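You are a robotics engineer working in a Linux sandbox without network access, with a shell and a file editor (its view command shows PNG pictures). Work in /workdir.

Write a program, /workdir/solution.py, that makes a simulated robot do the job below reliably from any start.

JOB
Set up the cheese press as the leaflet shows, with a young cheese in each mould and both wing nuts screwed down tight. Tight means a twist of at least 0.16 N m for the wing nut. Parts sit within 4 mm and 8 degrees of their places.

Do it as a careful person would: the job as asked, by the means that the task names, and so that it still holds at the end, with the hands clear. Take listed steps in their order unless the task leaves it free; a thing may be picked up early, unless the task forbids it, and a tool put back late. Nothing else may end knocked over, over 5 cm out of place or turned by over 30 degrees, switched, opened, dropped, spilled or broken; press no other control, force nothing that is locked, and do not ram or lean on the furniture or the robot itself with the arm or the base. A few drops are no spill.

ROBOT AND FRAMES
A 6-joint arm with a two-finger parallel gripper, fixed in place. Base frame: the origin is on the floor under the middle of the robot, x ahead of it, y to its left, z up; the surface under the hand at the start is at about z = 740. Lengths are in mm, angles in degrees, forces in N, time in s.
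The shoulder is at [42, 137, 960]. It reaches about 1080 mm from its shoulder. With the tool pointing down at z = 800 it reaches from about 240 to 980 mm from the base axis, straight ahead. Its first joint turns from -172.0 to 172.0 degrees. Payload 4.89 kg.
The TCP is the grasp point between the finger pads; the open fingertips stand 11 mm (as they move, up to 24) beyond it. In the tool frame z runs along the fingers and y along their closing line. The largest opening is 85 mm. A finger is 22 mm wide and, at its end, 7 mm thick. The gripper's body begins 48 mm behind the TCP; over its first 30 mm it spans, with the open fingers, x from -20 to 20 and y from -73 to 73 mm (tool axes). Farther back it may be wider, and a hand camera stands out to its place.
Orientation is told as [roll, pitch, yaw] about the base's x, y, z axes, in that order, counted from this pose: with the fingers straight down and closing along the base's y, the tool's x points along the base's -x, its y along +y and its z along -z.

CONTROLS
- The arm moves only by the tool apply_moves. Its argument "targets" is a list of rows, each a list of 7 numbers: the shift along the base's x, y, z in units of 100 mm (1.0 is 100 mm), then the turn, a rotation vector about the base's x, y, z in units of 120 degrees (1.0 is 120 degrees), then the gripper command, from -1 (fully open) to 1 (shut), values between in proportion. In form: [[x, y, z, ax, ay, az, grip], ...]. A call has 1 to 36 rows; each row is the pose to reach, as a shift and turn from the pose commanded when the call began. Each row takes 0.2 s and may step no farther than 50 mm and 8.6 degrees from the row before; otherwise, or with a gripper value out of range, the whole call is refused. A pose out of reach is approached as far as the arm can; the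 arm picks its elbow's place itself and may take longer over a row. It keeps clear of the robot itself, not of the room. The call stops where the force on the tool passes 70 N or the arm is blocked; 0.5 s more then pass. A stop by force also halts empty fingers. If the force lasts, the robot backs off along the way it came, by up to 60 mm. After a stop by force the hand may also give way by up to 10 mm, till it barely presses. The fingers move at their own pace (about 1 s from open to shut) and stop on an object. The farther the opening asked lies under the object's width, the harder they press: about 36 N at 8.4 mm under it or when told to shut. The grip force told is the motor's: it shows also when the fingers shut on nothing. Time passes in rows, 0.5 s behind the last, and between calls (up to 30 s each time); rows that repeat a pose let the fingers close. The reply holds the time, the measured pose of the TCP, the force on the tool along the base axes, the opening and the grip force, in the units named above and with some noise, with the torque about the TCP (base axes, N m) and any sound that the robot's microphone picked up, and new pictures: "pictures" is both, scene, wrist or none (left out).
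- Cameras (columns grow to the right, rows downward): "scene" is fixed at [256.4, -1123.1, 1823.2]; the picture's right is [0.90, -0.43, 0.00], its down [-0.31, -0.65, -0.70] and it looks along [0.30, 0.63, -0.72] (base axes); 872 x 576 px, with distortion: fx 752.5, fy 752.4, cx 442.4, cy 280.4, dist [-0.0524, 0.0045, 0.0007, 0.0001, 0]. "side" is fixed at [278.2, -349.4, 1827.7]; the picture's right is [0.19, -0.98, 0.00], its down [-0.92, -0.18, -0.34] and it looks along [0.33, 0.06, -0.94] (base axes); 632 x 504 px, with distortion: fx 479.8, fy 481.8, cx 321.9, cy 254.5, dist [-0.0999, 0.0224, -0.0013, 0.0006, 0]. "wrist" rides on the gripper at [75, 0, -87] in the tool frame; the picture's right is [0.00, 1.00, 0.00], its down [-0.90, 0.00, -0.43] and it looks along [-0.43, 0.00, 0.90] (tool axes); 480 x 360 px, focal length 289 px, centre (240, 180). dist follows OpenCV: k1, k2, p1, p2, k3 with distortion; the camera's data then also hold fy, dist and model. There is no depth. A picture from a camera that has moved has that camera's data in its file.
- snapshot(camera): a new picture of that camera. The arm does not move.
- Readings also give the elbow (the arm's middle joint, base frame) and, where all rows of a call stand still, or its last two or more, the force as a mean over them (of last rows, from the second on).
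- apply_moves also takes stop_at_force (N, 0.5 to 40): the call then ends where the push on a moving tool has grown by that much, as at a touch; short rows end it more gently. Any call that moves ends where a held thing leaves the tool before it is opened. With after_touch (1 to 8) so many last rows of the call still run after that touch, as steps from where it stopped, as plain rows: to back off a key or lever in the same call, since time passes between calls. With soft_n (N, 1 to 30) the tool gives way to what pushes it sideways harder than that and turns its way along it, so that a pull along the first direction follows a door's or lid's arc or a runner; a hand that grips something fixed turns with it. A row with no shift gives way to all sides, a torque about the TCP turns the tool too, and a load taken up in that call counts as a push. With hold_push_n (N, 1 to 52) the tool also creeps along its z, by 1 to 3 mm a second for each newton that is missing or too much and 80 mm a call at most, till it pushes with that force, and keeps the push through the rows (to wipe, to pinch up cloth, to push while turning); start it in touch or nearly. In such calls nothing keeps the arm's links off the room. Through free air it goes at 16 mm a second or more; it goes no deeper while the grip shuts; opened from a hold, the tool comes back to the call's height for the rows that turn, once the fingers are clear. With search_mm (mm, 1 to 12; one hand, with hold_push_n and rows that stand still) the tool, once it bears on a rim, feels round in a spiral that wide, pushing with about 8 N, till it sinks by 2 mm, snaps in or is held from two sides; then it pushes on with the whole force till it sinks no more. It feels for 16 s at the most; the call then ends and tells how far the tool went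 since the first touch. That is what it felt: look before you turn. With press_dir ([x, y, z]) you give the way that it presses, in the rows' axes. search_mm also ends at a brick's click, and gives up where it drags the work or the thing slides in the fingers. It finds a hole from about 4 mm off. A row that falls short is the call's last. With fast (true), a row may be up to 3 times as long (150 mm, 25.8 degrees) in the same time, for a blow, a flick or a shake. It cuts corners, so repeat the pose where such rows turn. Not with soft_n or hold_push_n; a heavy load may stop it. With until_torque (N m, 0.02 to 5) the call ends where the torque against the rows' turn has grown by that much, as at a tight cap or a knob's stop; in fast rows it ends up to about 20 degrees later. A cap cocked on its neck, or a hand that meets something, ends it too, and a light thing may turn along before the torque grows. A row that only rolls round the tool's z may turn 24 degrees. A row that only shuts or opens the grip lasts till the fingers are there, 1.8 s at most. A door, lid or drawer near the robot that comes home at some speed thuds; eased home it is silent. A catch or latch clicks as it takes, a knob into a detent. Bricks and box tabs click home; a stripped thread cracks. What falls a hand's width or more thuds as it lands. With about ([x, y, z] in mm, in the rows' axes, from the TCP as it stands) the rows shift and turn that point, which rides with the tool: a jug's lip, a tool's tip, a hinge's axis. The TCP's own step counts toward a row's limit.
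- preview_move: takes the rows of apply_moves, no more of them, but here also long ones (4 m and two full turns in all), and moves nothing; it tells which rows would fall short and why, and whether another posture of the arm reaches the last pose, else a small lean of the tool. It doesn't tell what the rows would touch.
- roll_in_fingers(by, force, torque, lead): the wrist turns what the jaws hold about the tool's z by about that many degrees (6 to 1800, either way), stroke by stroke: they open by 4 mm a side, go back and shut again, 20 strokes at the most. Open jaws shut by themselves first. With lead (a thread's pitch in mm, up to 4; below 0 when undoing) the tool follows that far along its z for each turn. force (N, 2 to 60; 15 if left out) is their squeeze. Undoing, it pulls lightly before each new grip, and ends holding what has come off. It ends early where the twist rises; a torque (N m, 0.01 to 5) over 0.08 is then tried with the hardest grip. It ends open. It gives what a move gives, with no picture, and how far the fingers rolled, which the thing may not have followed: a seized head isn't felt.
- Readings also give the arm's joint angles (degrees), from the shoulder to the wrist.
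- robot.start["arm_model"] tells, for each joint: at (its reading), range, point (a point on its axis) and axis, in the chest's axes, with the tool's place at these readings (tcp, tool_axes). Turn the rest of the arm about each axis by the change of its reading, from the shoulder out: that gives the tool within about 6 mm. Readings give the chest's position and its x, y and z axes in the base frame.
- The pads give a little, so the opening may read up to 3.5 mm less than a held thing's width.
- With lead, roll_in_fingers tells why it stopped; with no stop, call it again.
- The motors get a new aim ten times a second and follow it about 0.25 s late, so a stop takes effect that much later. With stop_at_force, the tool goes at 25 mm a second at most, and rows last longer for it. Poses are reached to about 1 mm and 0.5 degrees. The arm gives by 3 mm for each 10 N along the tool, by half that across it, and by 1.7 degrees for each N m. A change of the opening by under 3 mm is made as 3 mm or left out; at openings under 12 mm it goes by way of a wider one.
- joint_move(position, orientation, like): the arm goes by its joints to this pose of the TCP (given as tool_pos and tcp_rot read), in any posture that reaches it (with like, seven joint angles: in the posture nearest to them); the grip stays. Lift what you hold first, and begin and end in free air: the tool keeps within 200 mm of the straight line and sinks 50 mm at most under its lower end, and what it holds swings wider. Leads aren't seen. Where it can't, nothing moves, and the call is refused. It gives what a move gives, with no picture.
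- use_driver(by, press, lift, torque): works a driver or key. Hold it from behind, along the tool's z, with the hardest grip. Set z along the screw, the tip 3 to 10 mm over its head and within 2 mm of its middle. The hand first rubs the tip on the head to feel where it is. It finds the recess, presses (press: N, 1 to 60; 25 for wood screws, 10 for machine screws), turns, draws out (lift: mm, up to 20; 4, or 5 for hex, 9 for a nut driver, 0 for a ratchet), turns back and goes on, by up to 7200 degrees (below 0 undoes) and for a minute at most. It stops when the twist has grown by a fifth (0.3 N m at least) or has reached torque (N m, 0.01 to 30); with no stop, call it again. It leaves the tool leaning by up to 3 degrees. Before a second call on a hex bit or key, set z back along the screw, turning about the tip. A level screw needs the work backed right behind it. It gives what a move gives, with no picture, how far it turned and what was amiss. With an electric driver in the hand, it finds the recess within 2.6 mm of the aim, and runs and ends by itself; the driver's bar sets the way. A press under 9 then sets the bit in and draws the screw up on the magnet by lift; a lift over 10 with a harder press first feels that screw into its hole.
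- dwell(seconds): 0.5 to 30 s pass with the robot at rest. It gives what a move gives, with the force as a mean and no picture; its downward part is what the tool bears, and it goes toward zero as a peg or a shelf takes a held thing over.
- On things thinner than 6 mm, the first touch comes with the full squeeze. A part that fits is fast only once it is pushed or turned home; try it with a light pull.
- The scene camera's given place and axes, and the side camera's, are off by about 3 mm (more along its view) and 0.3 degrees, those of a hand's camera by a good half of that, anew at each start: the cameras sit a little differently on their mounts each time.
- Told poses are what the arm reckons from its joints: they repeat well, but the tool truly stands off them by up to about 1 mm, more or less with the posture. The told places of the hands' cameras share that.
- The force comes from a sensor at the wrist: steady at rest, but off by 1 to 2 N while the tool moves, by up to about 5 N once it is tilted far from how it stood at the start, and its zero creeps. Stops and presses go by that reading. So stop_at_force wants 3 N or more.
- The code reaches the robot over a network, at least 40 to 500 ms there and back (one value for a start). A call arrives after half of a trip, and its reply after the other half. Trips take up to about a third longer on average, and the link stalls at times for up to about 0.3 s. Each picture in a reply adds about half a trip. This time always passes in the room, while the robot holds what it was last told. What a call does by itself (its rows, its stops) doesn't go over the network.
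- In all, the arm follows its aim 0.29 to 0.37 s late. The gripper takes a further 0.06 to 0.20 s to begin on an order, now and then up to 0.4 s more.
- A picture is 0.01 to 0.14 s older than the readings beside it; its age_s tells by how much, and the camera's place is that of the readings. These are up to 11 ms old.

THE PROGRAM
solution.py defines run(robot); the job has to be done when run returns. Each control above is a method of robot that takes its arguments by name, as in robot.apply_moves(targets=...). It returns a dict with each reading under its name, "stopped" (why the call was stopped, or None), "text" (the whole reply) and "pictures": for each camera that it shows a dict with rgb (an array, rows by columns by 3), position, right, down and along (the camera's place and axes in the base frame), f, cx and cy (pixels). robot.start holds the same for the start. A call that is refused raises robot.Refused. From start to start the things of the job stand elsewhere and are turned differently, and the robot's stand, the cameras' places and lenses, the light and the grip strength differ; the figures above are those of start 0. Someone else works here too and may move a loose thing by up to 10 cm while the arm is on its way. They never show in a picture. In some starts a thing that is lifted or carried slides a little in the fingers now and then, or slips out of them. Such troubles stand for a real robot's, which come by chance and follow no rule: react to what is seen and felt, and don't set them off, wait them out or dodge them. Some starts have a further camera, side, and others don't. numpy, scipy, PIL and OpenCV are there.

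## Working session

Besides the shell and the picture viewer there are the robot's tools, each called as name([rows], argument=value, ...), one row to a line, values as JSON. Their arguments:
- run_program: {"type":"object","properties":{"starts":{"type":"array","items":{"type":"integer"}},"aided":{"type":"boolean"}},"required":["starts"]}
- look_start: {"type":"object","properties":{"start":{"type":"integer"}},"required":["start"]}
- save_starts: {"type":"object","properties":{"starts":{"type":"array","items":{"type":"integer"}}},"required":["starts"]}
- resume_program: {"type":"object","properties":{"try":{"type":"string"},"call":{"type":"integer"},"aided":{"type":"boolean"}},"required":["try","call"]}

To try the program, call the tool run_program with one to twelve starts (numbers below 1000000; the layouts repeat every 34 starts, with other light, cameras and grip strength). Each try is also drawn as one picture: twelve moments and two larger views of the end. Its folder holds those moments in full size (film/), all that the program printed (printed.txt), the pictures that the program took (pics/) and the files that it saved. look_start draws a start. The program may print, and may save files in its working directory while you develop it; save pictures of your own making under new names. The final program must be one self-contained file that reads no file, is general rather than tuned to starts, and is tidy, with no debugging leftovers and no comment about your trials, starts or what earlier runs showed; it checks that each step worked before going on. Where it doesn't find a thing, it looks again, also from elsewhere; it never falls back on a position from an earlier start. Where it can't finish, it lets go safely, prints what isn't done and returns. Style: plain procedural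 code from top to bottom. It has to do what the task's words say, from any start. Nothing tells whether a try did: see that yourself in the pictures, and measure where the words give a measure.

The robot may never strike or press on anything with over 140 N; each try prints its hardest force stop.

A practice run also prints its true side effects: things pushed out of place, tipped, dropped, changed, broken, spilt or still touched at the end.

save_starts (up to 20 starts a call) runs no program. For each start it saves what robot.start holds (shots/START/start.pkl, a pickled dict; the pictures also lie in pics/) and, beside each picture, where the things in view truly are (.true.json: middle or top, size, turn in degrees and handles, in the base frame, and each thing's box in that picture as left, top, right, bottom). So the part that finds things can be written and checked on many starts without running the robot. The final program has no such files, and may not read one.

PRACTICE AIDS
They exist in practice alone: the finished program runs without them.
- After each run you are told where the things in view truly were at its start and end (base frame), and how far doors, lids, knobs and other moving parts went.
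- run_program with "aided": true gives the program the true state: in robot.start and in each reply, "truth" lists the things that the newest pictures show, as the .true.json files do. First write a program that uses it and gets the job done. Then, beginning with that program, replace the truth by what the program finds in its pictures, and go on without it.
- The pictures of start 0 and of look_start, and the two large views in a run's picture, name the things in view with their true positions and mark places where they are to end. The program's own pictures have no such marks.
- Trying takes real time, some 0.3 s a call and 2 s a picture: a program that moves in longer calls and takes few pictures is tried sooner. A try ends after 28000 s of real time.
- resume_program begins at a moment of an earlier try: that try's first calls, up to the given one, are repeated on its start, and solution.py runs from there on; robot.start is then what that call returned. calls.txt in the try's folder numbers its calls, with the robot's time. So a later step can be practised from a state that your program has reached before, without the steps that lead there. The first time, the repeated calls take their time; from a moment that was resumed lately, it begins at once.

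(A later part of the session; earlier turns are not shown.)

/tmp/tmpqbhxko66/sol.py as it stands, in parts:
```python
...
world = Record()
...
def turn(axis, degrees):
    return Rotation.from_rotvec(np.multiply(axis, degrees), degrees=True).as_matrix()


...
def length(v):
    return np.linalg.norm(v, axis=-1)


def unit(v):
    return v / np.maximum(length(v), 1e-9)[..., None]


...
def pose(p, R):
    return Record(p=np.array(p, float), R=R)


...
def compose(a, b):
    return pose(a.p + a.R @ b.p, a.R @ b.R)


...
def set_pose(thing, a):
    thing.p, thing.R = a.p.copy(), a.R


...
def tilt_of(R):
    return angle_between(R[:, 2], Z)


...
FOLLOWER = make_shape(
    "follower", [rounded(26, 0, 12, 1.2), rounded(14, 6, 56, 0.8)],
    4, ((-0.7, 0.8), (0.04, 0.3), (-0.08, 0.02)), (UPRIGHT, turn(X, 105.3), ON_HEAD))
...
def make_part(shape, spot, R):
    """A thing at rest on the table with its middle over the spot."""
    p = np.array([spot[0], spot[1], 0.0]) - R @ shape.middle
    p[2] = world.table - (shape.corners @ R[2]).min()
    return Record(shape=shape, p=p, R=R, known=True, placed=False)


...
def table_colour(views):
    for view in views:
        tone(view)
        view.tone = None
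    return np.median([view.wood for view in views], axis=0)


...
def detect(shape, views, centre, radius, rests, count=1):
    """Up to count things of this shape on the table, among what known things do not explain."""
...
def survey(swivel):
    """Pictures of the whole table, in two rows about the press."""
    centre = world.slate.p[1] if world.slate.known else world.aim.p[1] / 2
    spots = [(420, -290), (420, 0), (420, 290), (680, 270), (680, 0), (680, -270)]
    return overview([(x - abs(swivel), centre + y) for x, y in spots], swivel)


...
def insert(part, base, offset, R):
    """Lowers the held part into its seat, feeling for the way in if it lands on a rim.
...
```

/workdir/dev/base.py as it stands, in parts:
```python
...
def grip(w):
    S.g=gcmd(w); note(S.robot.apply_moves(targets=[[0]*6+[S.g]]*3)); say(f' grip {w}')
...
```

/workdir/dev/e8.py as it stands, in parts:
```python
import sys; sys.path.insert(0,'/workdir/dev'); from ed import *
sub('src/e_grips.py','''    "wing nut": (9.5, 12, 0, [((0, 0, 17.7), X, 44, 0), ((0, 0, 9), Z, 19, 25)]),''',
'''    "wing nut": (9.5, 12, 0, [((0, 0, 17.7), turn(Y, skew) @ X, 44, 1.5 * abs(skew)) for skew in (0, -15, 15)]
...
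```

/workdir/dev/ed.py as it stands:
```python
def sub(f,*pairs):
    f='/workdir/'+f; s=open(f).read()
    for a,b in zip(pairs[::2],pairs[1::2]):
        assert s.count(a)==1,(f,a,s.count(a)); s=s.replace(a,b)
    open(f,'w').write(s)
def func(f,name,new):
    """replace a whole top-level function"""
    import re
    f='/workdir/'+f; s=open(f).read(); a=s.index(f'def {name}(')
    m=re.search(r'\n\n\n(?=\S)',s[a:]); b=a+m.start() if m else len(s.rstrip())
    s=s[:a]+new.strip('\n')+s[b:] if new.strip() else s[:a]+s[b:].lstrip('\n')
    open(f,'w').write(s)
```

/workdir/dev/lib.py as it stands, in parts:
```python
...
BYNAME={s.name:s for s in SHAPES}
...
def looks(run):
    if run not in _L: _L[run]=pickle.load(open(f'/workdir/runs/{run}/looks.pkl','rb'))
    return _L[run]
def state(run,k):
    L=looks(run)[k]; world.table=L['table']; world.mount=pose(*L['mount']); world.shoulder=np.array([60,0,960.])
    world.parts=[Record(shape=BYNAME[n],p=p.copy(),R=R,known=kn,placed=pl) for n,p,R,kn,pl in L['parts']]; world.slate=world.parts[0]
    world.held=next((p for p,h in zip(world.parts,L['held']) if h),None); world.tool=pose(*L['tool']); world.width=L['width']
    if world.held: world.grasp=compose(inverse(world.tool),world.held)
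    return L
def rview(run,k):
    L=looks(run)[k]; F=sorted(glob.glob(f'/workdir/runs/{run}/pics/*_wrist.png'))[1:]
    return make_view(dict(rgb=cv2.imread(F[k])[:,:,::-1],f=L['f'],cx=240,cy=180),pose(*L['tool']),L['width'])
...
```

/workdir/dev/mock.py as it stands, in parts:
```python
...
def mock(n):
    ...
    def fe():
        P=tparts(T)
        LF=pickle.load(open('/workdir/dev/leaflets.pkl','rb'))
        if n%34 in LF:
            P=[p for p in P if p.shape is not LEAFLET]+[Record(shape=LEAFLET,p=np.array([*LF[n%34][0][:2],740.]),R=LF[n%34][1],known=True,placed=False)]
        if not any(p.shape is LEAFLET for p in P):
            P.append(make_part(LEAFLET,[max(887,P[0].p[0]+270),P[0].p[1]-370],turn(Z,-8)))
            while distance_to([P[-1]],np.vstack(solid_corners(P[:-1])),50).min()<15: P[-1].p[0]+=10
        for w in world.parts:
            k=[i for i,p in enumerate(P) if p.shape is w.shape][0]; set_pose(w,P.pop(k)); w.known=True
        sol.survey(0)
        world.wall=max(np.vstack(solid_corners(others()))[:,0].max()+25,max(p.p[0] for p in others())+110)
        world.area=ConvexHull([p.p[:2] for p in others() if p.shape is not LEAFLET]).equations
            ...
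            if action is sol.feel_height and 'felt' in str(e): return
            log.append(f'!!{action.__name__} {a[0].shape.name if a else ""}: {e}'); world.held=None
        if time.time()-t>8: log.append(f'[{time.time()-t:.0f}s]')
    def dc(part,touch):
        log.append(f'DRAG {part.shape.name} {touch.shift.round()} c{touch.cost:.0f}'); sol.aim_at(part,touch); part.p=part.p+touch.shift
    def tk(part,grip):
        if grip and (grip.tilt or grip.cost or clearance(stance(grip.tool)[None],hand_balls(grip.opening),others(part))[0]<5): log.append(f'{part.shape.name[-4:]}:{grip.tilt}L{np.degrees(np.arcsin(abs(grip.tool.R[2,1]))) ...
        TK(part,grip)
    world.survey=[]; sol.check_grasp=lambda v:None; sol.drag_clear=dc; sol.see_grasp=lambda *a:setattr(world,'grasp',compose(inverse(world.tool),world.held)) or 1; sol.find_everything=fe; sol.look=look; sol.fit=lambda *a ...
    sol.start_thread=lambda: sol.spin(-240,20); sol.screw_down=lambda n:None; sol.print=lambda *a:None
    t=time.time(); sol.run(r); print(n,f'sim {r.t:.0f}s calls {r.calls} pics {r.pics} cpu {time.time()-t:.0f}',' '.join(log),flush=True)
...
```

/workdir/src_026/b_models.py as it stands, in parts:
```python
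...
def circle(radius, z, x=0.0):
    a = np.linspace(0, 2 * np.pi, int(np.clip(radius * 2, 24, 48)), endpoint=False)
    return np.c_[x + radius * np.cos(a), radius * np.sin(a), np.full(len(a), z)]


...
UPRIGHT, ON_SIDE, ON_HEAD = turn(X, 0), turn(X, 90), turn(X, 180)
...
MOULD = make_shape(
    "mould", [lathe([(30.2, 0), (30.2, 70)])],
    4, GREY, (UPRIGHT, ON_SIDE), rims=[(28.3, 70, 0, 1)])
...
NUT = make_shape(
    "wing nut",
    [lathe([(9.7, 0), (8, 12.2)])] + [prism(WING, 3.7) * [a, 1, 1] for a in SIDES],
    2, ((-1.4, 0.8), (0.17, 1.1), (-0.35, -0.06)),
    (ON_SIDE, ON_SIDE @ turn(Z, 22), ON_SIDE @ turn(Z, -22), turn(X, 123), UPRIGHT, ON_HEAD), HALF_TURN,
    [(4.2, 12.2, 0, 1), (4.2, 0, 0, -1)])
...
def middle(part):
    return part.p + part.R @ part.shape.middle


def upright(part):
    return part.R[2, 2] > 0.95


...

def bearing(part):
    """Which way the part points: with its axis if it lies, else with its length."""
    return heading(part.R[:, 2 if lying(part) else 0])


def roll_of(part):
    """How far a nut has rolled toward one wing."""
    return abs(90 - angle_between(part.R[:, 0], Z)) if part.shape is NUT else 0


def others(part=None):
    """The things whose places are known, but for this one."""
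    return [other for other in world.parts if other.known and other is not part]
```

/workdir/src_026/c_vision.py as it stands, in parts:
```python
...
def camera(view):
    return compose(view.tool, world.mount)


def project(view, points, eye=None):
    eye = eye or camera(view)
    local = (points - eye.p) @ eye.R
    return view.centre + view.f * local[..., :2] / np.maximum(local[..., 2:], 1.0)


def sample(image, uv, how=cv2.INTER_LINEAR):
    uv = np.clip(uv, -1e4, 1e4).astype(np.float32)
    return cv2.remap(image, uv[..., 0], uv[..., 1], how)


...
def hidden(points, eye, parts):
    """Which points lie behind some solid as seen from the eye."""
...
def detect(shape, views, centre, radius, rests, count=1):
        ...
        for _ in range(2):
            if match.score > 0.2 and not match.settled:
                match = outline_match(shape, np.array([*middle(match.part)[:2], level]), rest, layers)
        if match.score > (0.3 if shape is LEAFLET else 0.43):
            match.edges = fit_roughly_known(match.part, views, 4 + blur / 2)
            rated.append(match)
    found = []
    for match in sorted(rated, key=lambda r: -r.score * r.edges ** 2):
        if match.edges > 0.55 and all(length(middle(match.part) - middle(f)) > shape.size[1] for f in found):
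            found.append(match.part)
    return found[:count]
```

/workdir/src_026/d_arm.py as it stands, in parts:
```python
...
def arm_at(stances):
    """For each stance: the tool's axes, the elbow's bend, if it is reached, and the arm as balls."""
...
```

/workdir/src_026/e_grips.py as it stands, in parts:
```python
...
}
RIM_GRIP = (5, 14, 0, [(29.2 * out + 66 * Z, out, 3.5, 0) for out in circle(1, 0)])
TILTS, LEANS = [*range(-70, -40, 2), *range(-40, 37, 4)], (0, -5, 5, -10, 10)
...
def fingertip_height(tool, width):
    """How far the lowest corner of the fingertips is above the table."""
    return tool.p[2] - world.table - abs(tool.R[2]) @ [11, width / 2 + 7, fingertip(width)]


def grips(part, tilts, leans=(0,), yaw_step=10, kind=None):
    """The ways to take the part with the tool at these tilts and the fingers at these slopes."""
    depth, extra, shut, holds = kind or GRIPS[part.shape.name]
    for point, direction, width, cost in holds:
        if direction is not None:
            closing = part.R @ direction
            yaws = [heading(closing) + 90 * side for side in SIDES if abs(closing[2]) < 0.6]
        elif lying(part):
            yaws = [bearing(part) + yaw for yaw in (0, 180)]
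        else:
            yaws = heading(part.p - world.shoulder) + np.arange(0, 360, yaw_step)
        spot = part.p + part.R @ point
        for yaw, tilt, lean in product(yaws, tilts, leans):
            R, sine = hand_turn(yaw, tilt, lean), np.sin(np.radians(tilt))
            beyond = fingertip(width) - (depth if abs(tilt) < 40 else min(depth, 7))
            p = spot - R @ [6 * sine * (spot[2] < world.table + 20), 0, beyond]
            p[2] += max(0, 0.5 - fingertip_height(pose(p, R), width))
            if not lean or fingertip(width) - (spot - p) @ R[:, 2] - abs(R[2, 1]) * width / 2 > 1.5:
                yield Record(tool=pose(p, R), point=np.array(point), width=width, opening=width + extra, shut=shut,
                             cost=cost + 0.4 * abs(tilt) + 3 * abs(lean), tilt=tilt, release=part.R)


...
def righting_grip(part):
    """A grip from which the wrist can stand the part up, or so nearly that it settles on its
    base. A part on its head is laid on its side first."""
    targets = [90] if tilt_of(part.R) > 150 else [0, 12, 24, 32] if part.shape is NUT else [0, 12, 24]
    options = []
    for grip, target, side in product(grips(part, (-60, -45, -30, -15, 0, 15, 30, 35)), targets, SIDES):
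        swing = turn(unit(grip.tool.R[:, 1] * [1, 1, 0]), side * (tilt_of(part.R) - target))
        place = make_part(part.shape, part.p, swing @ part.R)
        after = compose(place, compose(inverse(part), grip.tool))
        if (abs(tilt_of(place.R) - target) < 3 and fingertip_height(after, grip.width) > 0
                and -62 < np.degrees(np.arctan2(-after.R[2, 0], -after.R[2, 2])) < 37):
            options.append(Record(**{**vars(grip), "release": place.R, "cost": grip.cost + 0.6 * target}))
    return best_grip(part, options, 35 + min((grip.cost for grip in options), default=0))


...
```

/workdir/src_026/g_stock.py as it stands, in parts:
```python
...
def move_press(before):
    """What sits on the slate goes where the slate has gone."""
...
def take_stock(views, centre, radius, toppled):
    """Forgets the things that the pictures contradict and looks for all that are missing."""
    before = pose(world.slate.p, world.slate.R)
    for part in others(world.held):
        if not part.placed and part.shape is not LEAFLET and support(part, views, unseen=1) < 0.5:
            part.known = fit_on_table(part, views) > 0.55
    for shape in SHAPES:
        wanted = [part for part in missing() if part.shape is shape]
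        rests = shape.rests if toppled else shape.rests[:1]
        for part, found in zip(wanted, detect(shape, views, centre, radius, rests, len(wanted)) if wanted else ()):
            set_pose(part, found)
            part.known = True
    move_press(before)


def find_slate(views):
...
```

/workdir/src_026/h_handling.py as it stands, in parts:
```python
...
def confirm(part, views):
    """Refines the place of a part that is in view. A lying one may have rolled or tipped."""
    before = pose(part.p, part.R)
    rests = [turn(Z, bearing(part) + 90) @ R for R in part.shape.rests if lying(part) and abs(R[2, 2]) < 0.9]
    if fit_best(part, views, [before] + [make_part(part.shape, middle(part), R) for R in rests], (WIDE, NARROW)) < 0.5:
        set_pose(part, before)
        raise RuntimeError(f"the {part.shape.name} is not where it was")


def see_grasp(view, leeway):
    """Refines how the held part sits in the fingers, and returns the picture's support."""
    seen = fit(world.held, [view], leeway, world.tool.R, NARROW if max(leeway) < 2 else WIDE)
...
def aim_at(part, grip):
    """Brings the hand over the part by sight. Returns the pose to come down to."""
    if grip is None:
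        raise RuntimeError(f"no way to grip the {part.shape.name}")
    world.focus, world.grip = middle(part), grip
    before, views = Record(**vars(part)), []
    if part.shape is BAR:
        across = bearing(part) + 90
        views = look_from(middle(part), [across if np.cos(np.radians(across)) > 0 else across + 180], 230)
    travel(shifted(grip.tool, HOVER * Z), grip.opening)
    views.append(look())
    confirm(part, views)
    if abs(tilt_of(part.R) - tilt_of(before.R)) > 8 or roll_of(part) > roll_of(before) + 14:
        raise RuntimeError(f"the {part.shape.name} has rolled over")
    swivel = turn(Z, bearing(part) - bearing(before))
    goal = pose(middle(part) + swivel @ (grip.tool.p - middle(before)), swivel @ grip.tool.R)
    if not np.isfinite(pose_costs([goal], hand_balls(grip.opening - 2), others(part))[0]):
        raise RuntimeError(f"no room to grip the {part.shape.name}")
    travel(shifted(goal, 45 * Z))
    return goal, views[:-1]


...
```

```bash
cd /workdir/dev; export OMP_NUM_THREADS=1; cat > t31.py <<'E'
from lib import *
import re
OM=sol.outline_match; FR=sol.fit_roughly_known
rec=[]
def om(*a):
    m=OM(*a); rec.append(m); return m
sol.outline_match=om
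for d in sorted(glob.glob('/workdir/runs/02[2-7]_start*')):
    run=d.split('/')[-1]
    if not os.path.exists(d+'/looks.pkl'): continue
    txt=open(d+'/log.txt').read().split('\n'); ks=[]; mode=None
    for l in txt:
        if l.startswith('recover'): ks=[]; mode='r'
        if l.startswith('search_table') and mode: ks=[]; mode='s'
        if l.startswith(('take','put_')): mode=None
        if 'LOOK' in l and mode: ks.append(int(l.split()[-1]))
        m=re.match(r'  detect (spring|wing nut|mould|cheese|follower) \[\((\[.*?\]), (-?\d+), (\d+)\)',l)
        if m and mode and ks:
            shape=BYNAME[m.group(1)]; at=np.array(eval(m.group(2)))
            L=state(run,0); world.wood=None
            V0=[]
            for k in range(1,7): state(run,k); V0.append(rview(run,k))
            world.wood=table_colour(V0)
            V=[]
            for k in ks[-12:]: state(run,k); V.append(rview(run,k))
            for p in world.parts:
                if p.shape is shape and not p.placed and length(p.p-at)<120: p.known=False
            rec.clear(); f=detect(shape,V,at,40,shape.rests,1)
            mm=[r for r in rec if f and r.part is f[0]]
            print(run,mode,len(V),shape.name,at.round(),m.group(4),[(round(r.score,2),round(r.edges,2),round(tilt_of(r.part.R))) for r in mm],flush=True)
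E
timeout 560 python3 t31.py
```

```text
022_start47 r 3 wing nut [879. 140. 753.] 123 [(np.float64(0.78), np.float64(0.87), 123)]
022_start47 r 3 cheese [588. 313. 739.] 0 [(np.float64(0.83), np.float64(0.92), 0)]
022_start52 r 3 mould [734. 661. 740.] 0 [(np.float64(0.65), np.float64(0.7), 0)]
022_start52 r 3 wing nut [965. 360. 754.] 123 [(np.float64(0.72), np.float64(0.88), 123)]
022_start52 r 3 wing nut [965. 367. 754.] 123 [(np.float64(0.71), np.float64(0.86), 123)]
022_start56 r 3 spring [541. 352. 750.] 90 [(np.float64(0.68), np.float64(0.79), 90)]
022_start64 r 3 follower [943. 356. 739.] 0 [(np.float64(0.83), np.float64(0.86), 0)]
022_start74 s 6 mould [602.  78. 739.] 0 [(np.float64(0.65), np.float64(0.6), 0)]
022_start74 s 6 cheese [581. -38. 739.] 0 [(np.float64(0.79), np.float64(0.78), 0)]
022_start74 s 6 wing nut [598. 391. 739.] 0 [(np.float64(0.7), np.float64(0.78), 0)]
022_start74 s 6 wing nut [785. 465. 749.] 90 [(np.float64(0.56), np.float64(0.61), 0)]
022_start74 s 6 spring [620. 189. 739.] 0 [(np.float64(0.7), np.float64(0.67), 0)]
022_start74 s 6 wing nut [785. 464. 749.] 90 [(np.float64(0.59), np.float64(0.78), 0)]
022_start74 s 6 spring [620. 188. 739.] 0 [(np.float64(0.69), np.float64(0.7), 0)]
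022_start74 s 6 wing nut [786. 466. 749.] 90 [(np.float64(0.57), np.float64(0.8), 0)]
022_start74 s 6 spring [619. 189. 739.] 0 [(np.float64(0.69), np.float64(0.73), 0)]
022_start74 s 6 wing nut [803. 470. 749.] 90 [(np.float64(0.6), np.float64(0.77), 0)]
022_start77 r 3 wing nut [852. 137. 749.] 90 [(np.float64(0.77), np.float64(0.89), 90)]
022_start93 s 12 spring [ 967. -186.  750.] 90 [(np.float64(0.5), np.float64(0.68), 90)]
022_start93 s 12 spring [1058.  305.  740.] 0 [(np.float64(0.72), np.float64(0.65), 0)]
022_start95 r 3 cheese [ 759. -153.  739.] 0 [(np.float64(0.87), np.float64(0.95), 0)]
023_start117 r 3 wing nut [829.  -5. 750.] 90 [(np.float64(0.64), np.float64(0.91), 90)]
023_start121 r 3 cheese [441. 439. 739.] 0 [(np.float64(0.76), np.float64(0.87), 0)]
023_start121 r 3 spring [575. 734. 739.] 0 [(np.float64(0.82), np.float64(1.03), 0)]
023_start125 s 6 spring [566. 145. 750.] 90 [(np.float64(0.61), np.float64(0.82), 90)]
023_start128 r 3 cheese [391. 514. 740.] 0 [(np.float64(0.84), np.float64(0.95), 0)]
023_start130 r 3 mould [681.  42. 739.] 0 [(np.float64(0.8), np.float64(0.69), 0)]
023_start130 r 3 spring [544. 356. 749.] 90 [(np.float64(0.78), np.float64(0.78), 90)]
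023_start52 r 3 follower [621. 173. 768.] 105 [(np.float64(0.81), np.float64(0.93), 105)]
023_start52 r 3 follower [621. 187. 768.] 105 [(np.float64(0.8), np.float64(0.94), 105)]
023_start93 r 3 mould [895.  48. 740.] 0 [(np.float64(0.64), np.float64(0.71), 0)]
023_start93 r 3 wing nut [611.  95. 740.] 0 [(np.float64(0.52), np.float64(0.78), 0)]
023_start93 s 6 spring [666. 286. 740.] 0 [(np.float64(0.49), np.float64(0.65), 0)]
023_start93 r 3 spring [660. 279. 740.] 0 [(np.float64(0.56), np.float64(0.7), 0)]
023_start93 r 3 wing nut [611.  95. 740.] 0 [(np.float64(0.53), np.float64(0.75), 0)]
023_start93 r 3 wing nut [611.  95. 740.] 0 [(np.float64(0.52), np.float64(0.76), 0)]
023_start93 r 3 wing nut [611.  95. 740.] 0 [(np.float64(0.52), np.float64(0.74), 0)]
023_start93 s 6 spring [662. 281. 740.] 0 [(np.float64(0.47), np.float64(0.6), 0)]
023_start93 r 3 wing nut [611.  95. 740.] 0 [(np.float64(0.53), np.float64(0.71), 0)]
023_start93 r 3 wing nut [611.  95. 740.] 0 [(np.float64(0.53), np.float64(0.8), 0)]
023_start93 r 3 wing nut [611.  95. 740.] 0 [(np.float64(0.5), np.float64(0.75), 0)]
023_start93 r 3 wing nut [611.  95. 740.] 0 [(np.float64(0.53), np.float64(0.82), 0)]
023_start93 r 3 wing nut [611.  95. 740.] 0 [(np.float64(0.52), np.float64(0.78), 0)]
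023_start95 r 3 follower [845. 570. 739.] 0 [(np.float64(0.77), np.float64(0.91), 0)]
023_start95 r 3 mould [466. 456. 739.] 0 [(np.float64(0.72), np.float64(0.73), 0)]
024_start138 r 3 follower [426. 385. 740.] 0 [(np.float64(0.88), np.float64(0.78), 0)]
024_start140 r 3 wing nut [528.  67. 750.] 90 [(np.float64(0.8), np.float64(0.86), 90)]
024_start140 r 3 cheese [645. 498. 740.] 0 [(np.float64(0.8), np.float64(0.9), 0)]
024_start141 r 3 mould [765. 483. 740.] 0 [(np.float64(0.74), np.float64(0.77), 0)]
024_start141 r 3 cheese [655.  30. 740.] 0 [(np.float64(0.88), np.float64(0.95), 0)]
024_start143 r 3 mould [736. 436. 740.] 0 [(np.float64(0.76), np.float64(0.71), 0)]
024_start143 r 3 spring [605. 589. 740.] 0 [(np.float64(0.79), np.float64(0.94), 0)]
024_start150 r 3 follower [ 702. -315.  740.] 0 [(np.float64(0.55), np.float64(0.75), 0)]
024_start52 r 3 wing nut [962. 356. 754.] 123 [(np.float64(0.71), np.float64(0.84), 123)]
024_start52 r 3 wing nut [962. 356. 754.] 123 [(np.float64(0.74), np.float64(0.83), 123)]
024_start52 r 3 wing nut [962. 356. 754.] 123 [(np.float64(0.71), np.float64(0.83), 123)]
024_start52 r 3 wing nut [953. 357. 750.] 90 [(np.float64(0.7), np.float64(0.83), 90)]
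024_start52 r 3 wing nut [920. 438. 750.] 90 [(np.float64(0.75), np.float64(0.87), 90)]
024_start52 r 3 wing nut [924. 456. 740.] 0 [(np.float64(0.72), np.float64(0.91), 0)]
024_start93 r 3 mould [626. 193. 740.] 0 [(np.float64(0.72), np.float64(0.76), 0)]
024_start93 r 3 mould [816.  68. 740.] 0 [(np.float64(0.66), np.float64(0.86), 0)]
026_start183 r 3 wing nut [764. 683. 749.] 90 [(np.float64(0.75), np.float64(0.81), 90)]
026_start183 r 3 cheese [664. 146. 766.] 90 [(np.float64(0.77), np.float64(0.72), 90)]
026_start183 r 3 spring [605. 150. 740.] 0 [(np.float64(0.77), np.float64(1.02), 0)]
026_start183 r 3 wing nut [654. 124. 740.] 0 []
026_start191 r 3 wing nut [814. 499. 749.] 90 [(np.float64(0.79), np.float64(0.84), 90)]
026_start192 r 3 follower [646. 195. 740.] 0 [(np.float64(0.7), np.float64(0.87), 0)]
026_start203 r 3 cheese [471. 495. 739.] 0 [(np.float64(0.84), np.float64(0.95), 0)]
027_start10 s 6 spring [327. 952. 749.] 90 [(np.float64(0.45), np.float64(0.64), 90)]
027_start10 s 6 spring [ 355. -353.  749.] 90 [(np.float64(0.48), np.float64(0.67), 90)]
027_start10 s 6 spring [389. 953. 749.] 90 [(np.float64(0.44), np.float64(0.74), 90)]
027_start12 r 3 wing nut [446. 163. 750.] 90 [(np.float64(0.8), np.float64(0.76), 90)]
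027_start12 r 3 wing nut [804. 146. 754.] 123 [(np.float64(0.72), np.float64(0.8), 123)]
027_start14 r 3 mould [ 470. -160.  770.] 90 [(np.float64(0.8), np.float64(0.89), 90)]
027_start14 r 3 mould [594. 305. 770.] 90 [(np.float64(0.78), np.float64(0.88), 90)]
027_start14 r 3 cheese [675. 360. 740.] 0 [(np.float64(0.84), np.float64(0.95), 0)]
027_start14 r 3 cheese [702. 158. 766.] 90 [(np.float64(0.75), np.float64(0.83), 90)]
027_start14 r 3 cheese [ 552. -236.  740.] 0 [(np.float64(0.84), np.float64(0.91), 0)]
027_start15 r 3 wing nut [820.  56. 763.] 180 [(np.float64(0.76), np.float64(0.87), 180)]
027_start2 r 3 cheese [574. 332. 740.] 0 [(np.float64(0.83), np.float64(0.95), 0)]
027_start2 s 6 spring [ 392. -404.  750.] 90 [(np.float64(0.58), np.float64(0.64), 90)]
027_start2 r 3 spring [ 252. -175.  750.] 90 []
027_start2 s 6 spring [ 389. -403.  750.] 90 [(np.float64(0.47), np.float64(0.66), 90)]
027_start20 r 3 follower [684. 165. 768.] 105 [(np.float64(0.6), np.float64(0.82), 105)]
027_start20 r 3 wing nut [516. 282. 740.] 0 [(np.float64(0.55), np.float64(0.89), 0)]
027_start20 r 3 follower [617. 102. 768.] 105 [(np.float64(0.82), np.float64(0.95), 105)]
027_start20 r 3 follower [458. 550. 768.] 105 [(np.float64(0.57), np.float64(0.83), 105)]
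027_start20 r 3 wing nut [493. 273. 740.] 0 [(np.float64(0.54), np.float64(0.88), 0)]
027_start20 r 3 spring [628. 503. 740.] 0 [(np.float64(0.75), np.float64(0.96), 0)]
027_start20 r 3 spring [604. 191. 740.] 0 [(np.float64(0.75), np.float64(0.98), 0)]
027_start24 r 3 wing nut [684.  14. 753.] 123 [(np.float64(0.79), np.float64(0.92), 123)]
027_start24 r 3 wing nut [699. -17. 749.] 90 [(np.float64(0.8), np.float64(0.81), 90)]
027_start24 r 3 wing nut [521. 564. 753.] 123 [(np.float64(0.77), np.float64(0.88), 123)]
027_start32 r 3 cheese [481. 474. 740.] 0 [(np.float64(0.87), np.float64(0.93), 0)]
027_start32 r 3 follower [756. 464. 768.] 105 [(np.float64(0.75), np.float64(0.92), 105)]
027_start32 s 6 follower [306. 308. 740.] 0 [(np.float64(0.71), np.float64(0.91), 105)]
027_start32 r 3 follower [318. 309. 768.] 105 [(np.float64(0.73), np.float64(0.96), 105)]
027_start32 r 3 spring [579.  63. 750.] 90 [(np.float64(0.64), np.float64(0.79), 90)]
027_start32 r 3 spring [638. 510. 750.] 90 [(np.float64(0.64), np.float64(0.76), 90)]
027_start32 r 3 wing nut [560. 145. 754.] 123 [(np.float64(0.79), np.float64(0.84), 123)]
027_start32 r 3 wing nut [653. 463. 750.] 90 [(np.float64(0.68), np.float64(0.73), 90)]
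027_start4 r 3 wing nut [972. 323. 750.] 90 [(np.float64(0.64), np.float64(0.84), 90)]
027_start4 r 3 spring [797. 362. 740.] 0 [(np.float64(0.78), np.float64(0.98), 0)]
027_start4 r 3 spring [797. -58. 750.] 90 [(np.float64(0.75), np.float64(0.78), 90)]
027_start4 r 3 spring [724. 397. 740.] 0 [(np.float64(0.61), np.float64(0.85), 0)]
027_start4 s 6 wing nut [516. 169. 740.] 0 [(np.float64(0.71), np.float64(0.84), 0)]
027_start5 r 3 mould [548. 609. 770.] 90 [(np.float64(0.71), np.float64(0.87), 90)]
027_start7 r 3 spring [819. -64. 740.] 0 [(np.float64(0.72), np.float64(0.93), 0)]
027_start7 s 6 cheese [400. -10. 766.] 90 [(np.float64(0.79), np.float64(0.79), 90)]
```

```bash
cd /workdir; cat > /tmp/e.py <<'E'
import sys; sys.path.insert(0,'/workdir/dev')
from ed import *
sub('src/b_models.py','''def bearing(part):''','''def on_head(part):
    return part.R[2, 2] < -0.9


def bearing(part):''')
sub('src/c_vision.py','''        if match.edges > 0.55 and all(length(middle(match.part) - middle(f)) > shape.size[1] for f in found):
            found.append(match.part)
    return found[:count]''','''        sure = match.edges > 0.55 and (upright(match.part) or match.score * match.edges > 0.41)
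        if sure and all(length(middle(match.part) - middle(f)) > shape.size[1] for f in found):
            found.append(match.part)
    return found[:count]


def find_mouth(mould, views):
    """A mould's outline is the same either way round, so its ends are told by their look:
    the closed one is evenly lit, the mouth is not."""
    def facing(view):
        return unit(camera(view).p - middle(mould)) @ mould.R[:, 2]

    for view in sorted(views, key=lambda view: -abs(facing(view))):
        disc = np.vstack([circle(radius, 70 * (facing(view) > 0)) for radius in (5, 10, 14, 18, 21, 24)])
        points = mould.p + disc @ mould.R.T
        uv = project(view, points[None])
        if (abs(facing(view)) > 0.5 and sample(view.clear, uv).min() > 0.99
                and not hidden(points, camera(view).p, others(mould)).any()):
            closed = np.log(sample(view.rgb, uv).mean(2) + 12).std() < 0.12
            if closed == (facing(view) > 0):
                set_pose(mould, compose(mould, pose(70 * Z, ON_HEAD)))
            return''')
sub('src/e_grips.py','''RIM_GRIP =''','''HEAD_HOLDS = {"mould": [((0, 0, 12), None, 60.4, 0)], "follower": [((0, 0, 6), None, 52, 0)]}
RIM_GRIP =''','''    for point, direction, width, cost in holds:
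        if direction''','''    for point, direction, width, cost in on_head(part) and HEAD_HOLDS.get(part.shape.name) or holds:
        if direction''',
'''    targets = [90] if tilt_of(part.R) > 150 else [0, 12, 24, 32] if part.shape is NUT else [0, 12, 24]
''','''    targets = [90, 123] if on_head(part) else [0, 12, 24, 32]
    targets, lowest = (targets, -3 * on_head(part)) if part.shape is NUT else (targets[:-1], 0)
''','''fingertip_height(after, grip.width) > 0
''','''fingertip_height(after, grip.width) > lowest
''')
sub('src/h_handling.py','''        raise RuntimeError(f"the {part.shape.name} is not where it was")

''','''        raise RuntimeError(f"the {part.shape.name} is not where it was")
    if part.shape is MOULD:
        find_mouth(part, views)

''','''    if abs(tilt_of(part.R) - tilt_of(before.R)) > 8 or roll_of(part) > roll_of(before) + 14:
        raise RuntimeError(f"the {part.shape.name} has rolled over")''','''    if (abs(tilt_of(part.R) - tilt_of(before.R)) > 8 or part.R[:, 2] @ before.R[:, 2] < 0
            or roll_of(part) > roll_of(before) + 14):
        raise RuntimeError(f"the {part.shape.name} lies otherwise than it seemed")''')
sub('src/g_stock.py','''            part.known = True
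    move_press(before)''','''            part.known = True
            if shape is MOULD and toppled:
                find_mouth(part, views)
    move_press(before)''')
E
python3 /tmp/e.py; cd dev; cat > t32.py <<'E'
from lib import *
import re
# find_mouth on the views of each recover and on hover views
n=0;flips=[]
for d in sorted(glob.glob('/workdir/runs/02[2-7]_start*')):
    run=d.split('/')[-1]
    if not os.path.exists(d+'/looks.pkl'): continue
    txt=open(d+'/log.txt').read().split('\n'); ks=[]; mode=None
    for l in txt:
        if l.startswith('recover'): ks=[]; mode='r'
        if l.startswith('search_table') and mode: ks=[]; mode='s'
        if l.startswith(('take','put_')): mode=None
        if 'LOOK' in l and mode: ks.append(int(l.split()[-1]))
        m=re.match(r'  detect (mould) \[\((\[.*?\]), (-?\d+), (\d+)\)',l)
        if m and mode and ks and ks[-1]+1<len(looks(run)):
            V=[]
            for k in ks[-12:]: state(run,k); V.append(rview(run,k))
            state(run,ks[-1]+1); at=np.array(eval(m.group(2)))
            p=min((p for p in world.parts if p.shape is MOULD),key=lambda p:length(p.p-at)); R=p.R
            S=[]
            for v in V:
                f=unit(camera(v).p-middle(p))@p.R[:,2]; disc=np.vstack([circle(r,70*(f>0)) for r in (5,10,14,18,21,24)]); uv=project(v,(p.p+disc@p.R.T)[None])
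                if sample(v.clear,uv).min()>.99: S.append((round(f,2),round(float(np.log(sample(v.rgb,uv).mean(2)+12).std()),3)))
            find_mouth(p,V); print(run,mode,m.group(4),'flip' if p.R[:,2]@R[:,2]<0 else '',[(float(a),b) for a,b in S])
E
OMP_NUM_THREADS=1 python3 t32.py
```

```text
022_start52 r 0  [(0.61, 0.198), (0.8, 0.388), (0.61, 0.227)]
022_start74 s 0  [(0.84, 0.312), (0.96, 0.441), (0.95, 0.298)]
023_start130 r 0  [(0.87, 0.279), (0.84, 0.284), (0.87, 0.344)]
023_start93 r 0  [(0.95, 0.372), (0.77, 0.285)]
023_start95 r 0  [(0.87, 0.375), (0.93, 0.428), (0.98, 0.445)]
024_start141 r 0  [(0.93, 0.442), (0.93, 0.531), (0.93, 0.542)]
024_start143 r 0  [(0.91, 0.445), (0.83, 0.341), (0.82, 0.348)]
024_start93 r 0  [(0.91, 0.348), (0.92, 0.323), (0.94, 0.267)]
024_start93 r 0  [(0.91, 0.398), (0.98, 0.393), (0.97, 0.433)]
027_start14 r 90  [(0.01, 0.024), (0.54, 0.246)]
027_start14 r 90 flip [(0.54, 0.085)]
027_start5 r 90  [(0.15, 0.098)]
```

```bash
cd /workdir; cat > /tmp/e.py <<'E'
import sys; sys.path.insert(0,'/workdir/dev')
from ed import *
sub('src/e_grips.py','''    targets = [90, 123] if on_head(part) else [0, 12, 24, 32]
    targets, lowest = (targets, -3 * on_head(part)) if part.shape is NUT else (targets[:-1], 0)
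''','''    targets, lowest = [90] if on_head(part) else [0, 12, 24], 0
    if part.shape is NUT:
        targets, lowest = ([123], -3) if on_head(part) else ([0, 12, 24, 32], 0)
''')
s=open('/workdir/dev/mock.py').read()
s=s.replace("        sol.survey(0)\n","""        if os.environ.get('HEAD'):
            for w in world.parts:
                if w.shape in (MOULD,FOLLOWER,NUT): set_pose(w,make_part(w.shape,middle(w),turn(Z,bearing(w))@ON_HEAD))
        sol.survey(0)
""")
open('/workdir/dev/mock.py','w').write(s)
E
python3 /tmp/e.py; cd dev; export OMP_NUM_THREADS=1; (HEAD=1 timeout 550 python3 mock.py 0 2 5 14 > m1.txt 2>&1 &) ; HEAD=1 timeout 550 python3 mock.py 15 20 24 7 > m2.txt 2>&1; sleep 20; cat m1.txt m2.txt
```

```text
Traceback (most recent call last):
  File "/workdir/dev/mock.py", line 73, in <module>
    for n in map(int,sys.argv[1:]): mock(n)
                                    ~~~~^^^
  File "/workdir/dev/mock.py", line 55, in mock
    t=time.time(); sol.run(r); print(n,f'sim {r.t:.0f}s calls {r.calls} pics {r.pics} cpu {time.time()-t:.0f}',' '.join(log),flush=True)
                   ~~~~~~~^^^
  File "/tmp/tmprvksdnp4/sol.py", line 1564, in run
    insist(*steps[0][1:])
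    ~~~~~~^^^^^^^^^^^^^^^
  File "/workdir/dev/mock.py", line 43, in ins
    try: action(*a)
         ~~~~~~^^^^
  File "/tmp/tmprvksdnp4/sol.py", line 1285, in make_ready
    take(part, grip or awkward_grip(part))
    ~~~~^^^^^^^^^^^^^^^^^^^^^^^^^^^^^^^^^^
  File "/workdir/dev/mock.py", line 52, in tk
    TK(part,grip)
    ~~^^^^^^^^^^^
  File "/tmp/tmprvksdnp4/sol.py", line 1200, in take
    goal, views = aim_at(part, grip)
                  ~~~~~~^^^^^^^^^^^^
  File "/tmp/tmprvksdnp4/sol.py", line 1186, in aim_at
    confirm(part, views)
    ~~~~~~~^^^^^^^^^^^^^
  File "/tmp/tmprvksdnp4/sol.py", line 1131, in confirm
    find_mouth(part, views)
    ~~~~~~~~~~^^^^^^^^^^^^^
  File "/tmp/tmprvksdnp4/sol.py", line 542, in find_mouth
    for view in sorted(views, key=lambda view: -abs(facing(view))):
                ~~~~~~^^^^^^^^^^^^^^^^^^^^^^^^^^^^^^^^^^^^^^^^^^^^
  File "/tmp/tmprvksdnp4/sol.py", line 542, in <lambda>
    for view in sorted(views, key=lambda view: -abs(facing(view))):
                                                    ~~~~~~^^^^^^
  File "/tmp/tmprvksdnp4/sol.py", line 540, in facing
    return unit(camera(view).p - middle(mould)) @ mould.R[:, 2]
                ~~~~~~^^^^^^
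  File "/tmp/tmprvksdnp4/sol.py", line 272, in camera
    return compose(view.tool, world.mount)
                   ^^^^^^^^^
AttributeError: 'NoneType' object has no attribute 'tool'
Traceback (most recent call last):
  File "/workdir/dev/mock.py", line 73, in <module>
    for n in map(int,sys.argv[1:]): mock(n)
                                    ~~~~^^^
  File "/workdir/dev/mock.py", line 55, in mock
    t=time.time(); sol.run(r); print(n,f'sim {r.t:.0f}s calls {r.calls} pics {r.pics} cpu {time.time()-t:.0f}',' '.join(log),flush=True)
                   ~~~~~~~^^^
  File "/tmp/tmpaq1p717y/sol.py", line 1564, in run
    insist(*steps[0][1:])
    ~~~~~~^^^^^^^^^^^^^^^
  File "/workdir/dev/mock.py", line 43, in ins
    try: action(*a)
         ~~~~~~^^^^
  File "/tmp/tmpaq1p717y/sol.py", line 1285, in make_ready
    take(part, grip or awkward_grip(part))
    ~~~~^^^^^^^^^^^^^^^^^^^^^^^^^^^^^^^^^^
  File "/workdir/dev/mock.py", line 52, in tk
    TK(part,grip)
    ~~^^^^^^^^^^^
  File "/tmp/tmpaq1p717y/sol.py", line 1200, in take
    goal, views = aim_at(part, grip)
                  ~~~~~~^^^^^^^^^^^^
  File "/tmp/tmpaq1p717y/sol.py", line 1186, in aim_at
    confirm(part, views)
    ~~~~~~~^^^^^^^^^^^^^
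  File "/tmp/tmpaq1p717y/sol.py", line 1131, in confirm
    find_mouth(part, views)
    ~~~~~~~~~~^^^^^^^^^^^^^
  File "/tmp/tmpaq1p717y/sol.py", line 542, in find_mouth
    for view in sorted(views, key=lambda view: -abs(facing(view))):
                ~~~~~~^^^^^^^^^^^^^^^^^^^^^^^^^^^^^^^^^^^^^^^^^^^^
  File "/tmp/tmpaq1p717y/sol.py", line 542, in <lambda>
    for view in sorted(views, key=lambda view: -abs(facing(view))):
                                                    ~~~~~~^^^^^^
  File "/tmp/tmpaq1p717y/sol.py", line 540, in facing
    return unit(camera(view).p - middle(mould)) @ mould.R[:, 2]
                ~~~~~~^^^^^^
  File "/tmp/tmpaq1p717y/sol.py", line 272, in camera
    return compose(view.tool, world.mount)
                   ^^^^^^^^^
AttributeError: 'NoneType' object has no attribute 'tool'
```

```bash
cd /workdir/dev; sed -i 's/world.survey=\[\]; sol.check_grasp/world.survey=[]; sol.find_mouth=lambda *a:None; sol.check_grasp/' mock.py; export OMP_NUM_THREADS=1; (HEAD=1 timeout 550 python3 mock.py 0 2 5 14 > m1.txt 2>&1 &) ; HEAD=1 timeout 550 python3 mock.py 15 20 24 7 > m2.txt 2>&1; sleep 10; cat m1.txt m2.txt | cut -c1-1200
```

```text
0 sim 739s calls 303 pics 134 cpu 8 ould:30L0>90/w60/c66/g30 ould:30L0>0/w60/c12/g30 ower:30L0>90/w52/c66/g30 ower:15L0>24/w28/c20/g24  nut:-45L0>123/w44/c92/g18  nut:30L0>32/w44/c31/g18 ould:30L0>90/w60/c66/g30 ould:30L0>0/w60/c12/g10 ower:30L0>90/w52/c66/g30 ower:30L0>0/w28/c12/g20  nut:-4L0>180/w44/c2/g17  nut:-45L0>123/w44/c92/g7  nut:30L0>32/w44/c31/g5
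2 sim 612s calls 251 pics 115 cpu 11 ould:30L0>90/w60/c66/g30 ould:30L0>0/w60/c12/g8 ower:30L0>90/w52/c66/g30 ower:-60L0>0/w28/c24/g16 eese:16L0>0/w51/c6/g26  nut:-12L0>180/w44/c5/g16  nut:-45L0>123/w44/c92/g6  nut:30L0>32/w44/c31/g15 ould:30L0>90/w60/c66/g30 ould:15L0>24/w60/c20/g30 ower:30L0>90/w52/c66/g30 ower:30L0>0/w28/c12/g29  nut:-45L0>123/w44/c92/g9 !!make_ready wing nut: no free way for the arm !!put_in tray: no free way for the arm !!put_in mould: no free way for the arm !!put_in mould: no free way for the arm !!put_in cheese: no free way for the arm !!put_in cheese: no free way for the arm !!put_in follower: no free way for the arm  nut:-45L0>123/w44/c92/g9  nut:30L0>32/w44/c31/g18
5 sim 745s calls 302 pics 134 cpu 8 ould:30L0>90/w60/c66/g30 ould:30L0>0/w60/c12/g30 ower:30L0>90/w52/c66/g30 ower:30L0>0/w28/c12/g29  nut:-45L0>123/w44/c92/g18  nut:30L0>32/w44/c31/g18 ould:30L0>90/w60/c66/g30 ould:30L0>0/w60/c12/g30 ower:30L0>90/w52/c66/g30 ower:30L0>0/w28/c12/g29  nut:-45L0>123/w44/c92/g18  nut:30L0>32/w44/c31/g18
14 sim 739s calls 299 pics 134 cpu 9 ould:30L0>90/w60/c66/g29 ould:30L0>0/w60/c12/g10 ower:30L0>90/w52/c66/g30 ower:30L0>0/w28/c12/g27  nut:-45L0>123/w44/c92/g18  nut:30L0>32/w44/c31/g11 ould:30L0>90/w60/c66/g30 ould:30L0>0/w60/c12/g16 ower:30L0>90/w52/c66/g30 ower:30L0>0/w28/c12/g29  nut:-45L0>123/w44/c92/g18  nut:30L0>32/w44/c31/g18
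15 sim 768s calls 312 pics 139 cpu 10 ould:30L0>90/w60/c66/g30 ould:30L0>0/w60/c12/g26 ower:30L0>90/w52/c66/g30 ower:30L0>0/w28/c12/g11  nut:-45L0>123/w44/c92/g8  nut:30L0>32/w44/c31/g18 ould:30L0>90/w60/c66/g30 ould:30L0>0/w60/c12/g16 ower:30L0>90/w52/c66/g30 ower:30L0>0/w28/c12/g8  nut:-45L0>123/w44/c92/g11  nut:30L0>32/w44/c31/g18
20 sim 741s calls 303 pics 134 cpu 9 ould:30L0>90/w60/c66/g30 ould:15L0>24/w60/c20/g21 ower:30L0>90/w52/c66/g12 ower:15L0>24/w28/c20/g20  nut:-45L0>123/w44/c92/g7  nut:30L0>32/w44/c31/g15 ould:30L0>90/w60/c66/g30 ould:15L0>24/w60/c20/g7 ower:30L0>90/w52/c66/g30 ower:15L0>24/w28/c20/g17  nut:-45L0>123/w44/c92/g18  nut:30L0>32/w44/c31/g15
24 sim 730s calls 298 pics 134 cpu 9 ould:30L0>90/w60/c66/g30 ould:30L0>0/w60/c12/g30 ower:30L0>90/w52/c66/g30 ower:30L0>0/w28/c12/g29  nut:-45L0>123/w44/c92/g18  nut:-60L0>32/w44/c43/g14 ould:30L0>90/w60/c66/g30 ould:30L0>0/w60/c12/g30 ower:30L0>90/w52/c66/g30 ower:30L0>0/w28/c12/g29  nut:-45L0>123/w44/c92/g18  nut:30L0>32/w44/c31/g18
7 sim 746s calls 304 pics 134 cpu 9 ould:30L0>90/w60/c66/g30 ould:15L0>24/w60/c20/g11 ower:30L0>90/w52/c66/g29 ower:30L0>0/w28/c12/g24  nut:-45L0>123/w44/c92/g18  nut:30L0>32/w44/c31/g12 ould:30L0>90/w60/c66/g30 ould:30L0>0/w60/c12/g30 ower:30L0>90/w52/c66/g30 ower:30L0>0/w28/c12/g18  nut:-45L0>123/w44/c92/g17  nut:30L0>32/w44/c31/g17
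```

```bash
cd /workdir/dev; export OMP_NUM_THREADS=1; V=111 HEAD=1 timeout 550 python3 mock.py 2 2>&1 | cut -c1-200
```

```text
  from [554.  54. 857.] [-33.  37. 129.] 25 slate ball0 to [790. -71. 829.] [41. 69. 22.] 25 slate ball0
      890 2 [554.  54. 860.] unreached bend 150 [-33.  37. 129.]
      950 1 [554.  54. 862.] unreached bend 150 [-33.  37. 129.]
      1010 1 [554.  54. 865.] unreached bend 150 [-33.  37. 129.]
      1080 1 [554.  54. 868.] unreached bend 150 [-33.  37. 129.]
      1180 1 [554.  54. 874.] unreached bend 150 [-33.  37. 129.]
  from [554.  54. 857.] [-33.  37. 129.] 25 slate ball0 to [513. 150. 836.] [ -0.  90. 162.] 25 slate ball0
      890 2 [554.  54. 860.] unreached bend 150 [-33.  37. 129.]
      950 1 [554.  54. 862.] unreached bend 150 [-33.  37. 129.]
      1010 1 [554.  54. 865.] unreached bend 150 [-33.  37. 129.]
      1080 1 [554.  54. 868.] unreached bend 150 [-33.  37. 129.]
      1180 1 [554.  54. 874.] unreached bend 150 [-33.  37. 129.]
  from [554.  54. 857.] [-33.  37. 129.] 25 slate ball0 to [589. 361. 869.] [ -0.  90. 128.] 25 slate ball0
      890 2 [554.  54. 860.] unreached bend 150 [-33.  37. 129.]
      950 1 [554.  54. 862.] unreached bend 150 [-33.  37. 129.]
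      1010 1 [554.  54. 865.] unreached bend 150 [-33.  37. 129.]
      1080 1 [554.  54. 868.] unreached bend 150 [-33.  37. 129.]
      1180 1 [554.  54. 874.] unreached bend 150 [-33.  37. 129.]
2 sim 612s calls 251 pics 115 cpu 7 ould:30L0>90/w60/c66/g30 ould:30L0>0/w60/c12/g8 ower:30L0>90/w52/c66/g30 ower:-60L0>0/w28/c24/g16 eese:16L0>0/w51/c6/g26  nut:-12L0>180/w44/c5/g16  nut:-45L0>123/w4
```

```bash
cd /workdir; cat > /tmp/e.py <<'E'
import sys; sys.path.insert(0,'/workdir/dev')
from ed import *
func('src/d_arm.py','raised','''
def raised(start, height):
    """The stance lifted to a height, and drawn in or pushed out as far as the elbow asks."""
    if start[2] >= height:
        return start
    inward = unit((world.shoulder - start[:3]) * [1, 1, 0])
    shifts = sorted(range(-160, 400, 4), key=abs)
    tries = np.array([[*(start[:2] + k * inward[:2]), height, *start[3:]] for k in shifts])
    bends = arm_at(tries).bend
    return tries[np.argmax((bends > min(22, arm_at(start[None]).bend[0])) & (bends < 144))]
''')
E
python3 /tmp/e.py; cd dev; export OMP_NUM_THREADS=1; (timeout 560 python3 mock.py $(seq 0 33) > m1.txt 2>&1 &) ; HEAD=1 timeout 560 python3 mock.py 2 1 3 4 6 8 9 10 11 12 16 17 19 21 23 26 27 28 31 32 33 > m2.txt 2>&1; sleep 5; grep -c . m1.txt m2.txt; grep -h '!!' m1.txt m2.txt | sed -E 's/ [a-z]*:-?[0-9]+L[^ ]*//g' | cut -c1-400
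```

```text
m1.txt:25
m2.txt:21
4 sim 716s calls 292 pics 129 cpu 5 !!make_ready follower: no free way for the arm    
9 sim 817s calls 333 pics 149 cpu 11 !!make_ready mould: no free way for the arm     
33 sim 739s calls 302 pics 134 cpu 5 !!make_ready mould: no free way for the arm     
```

```bash
cd /workdir/dev; export OMP_NUM_THREADS=1; V=1 HEAD=1 timeout 550 python3 mock.py 4 2>&1 | cut -c1-200;  V=1 HEAD=1 timeout 550 python3 mock.py 9 2>&1 | cut -c1-200; V=1 HEAD=1 timeout 550 python3 mock.py 33 2>&1 | cut -c1-200; sleep 60; grep -c . m1.txt; grep '!!' m1.txt
```

```text
  from [802. 486. 836.] [18. 37. 67.] 25 slate ball0 to [780. 534. 844.] [  2. 105.  97.] 25 slate ball0
      890 28 [789. 503. 890.] unreached bend 3 [11. 66. 80.]
      950 25 [791. 495. 950.] unreached bend 0 [14. 55. 75.]
      1010 24 [ 785.  487. 1010.] unreached bend 0 [15. 51. 74.]
      1080 23 [ 769.  473. 1080.] unreached bend 0 [16. 48. 72.]
      1180 23 [ 731.  448. 1180.] unreached bend 0 [16. 48. 72.]
4 sim 716s calls 292 pics 129 cpu 6 ould:30L0>90/w60/c66/g30 ould:30L0>0/w60/c12/g30 ower:35L0>90/w52/c68/g27 ower:15L0>24/w28/c20/g30 !!make_ready follower: no free way for the arm  nut:-45L0>123/w44
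  from [707. 554. 837.] [33. 36. 52.] 25 slate ball0 to [672. 596. 840.] [  2. 120.  94.] 25 slate ball0
      890 24 [700. 563. 890.] unreached bend 4 [26. 54. 61.]
      950 23 [702. 561. 950.] unreached bend 0 [28. 50. 58.]
      1010 22 [ 695.  551. 1010.] unreached bend 0 [29. 45. 56.]
      1080 22 [ 679.  537. 1080.] unreached bend 0 [29. 45. 56.]
      1180 22 [ 645.  508. 1180.] unreached bend 0 [29. 45. 56.]
9 sim 817s calls 333 pics 149 cpu 12 ould:30L0>90/w60/c66/g30 ould:30L0>0/w60/c12/g30 !!make_ready mould: no free way for the arm ower:30L0>90/w52/c66/g30 ower:15L0>24/w28/c20/g7 eese:-40L0>0/w51/c16/
  from [677. 619. 837.] [  2. 150. -88.] 25 slate ball0 to [718. 583. 841.] [  13.   63. -117.] 25 slate ball0
      890 30 [694. 596. 890.] unreached bend 0 [   8.  104. -103.]
      950 27 [685. 600. 950.] unreached bend 4 [  6. 118. -99.]
      1010 25 [ 679.  601. 1010.] unreached bend 0 [  5. 127. -96.]
      1080 23 [ 667.  598. 1080.] unreached bend 5 [  3. 136. -93.]
      1180 23 [ 637.  569. 1180.] unreached bend 0 [  3. 136. -93.]
33 sim 739s calls 302 pics 134 cpu 6 ould:30L0>90/w60/c66/g30 ould:30L0>0/w60/c12/g21 !!make_ready mould: no free way for the arm ower:30L0>90/w52/c66/g27 ower:30L0>0/w28/c12/g17  nut:8L0>180/w44/c3/g
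34
```

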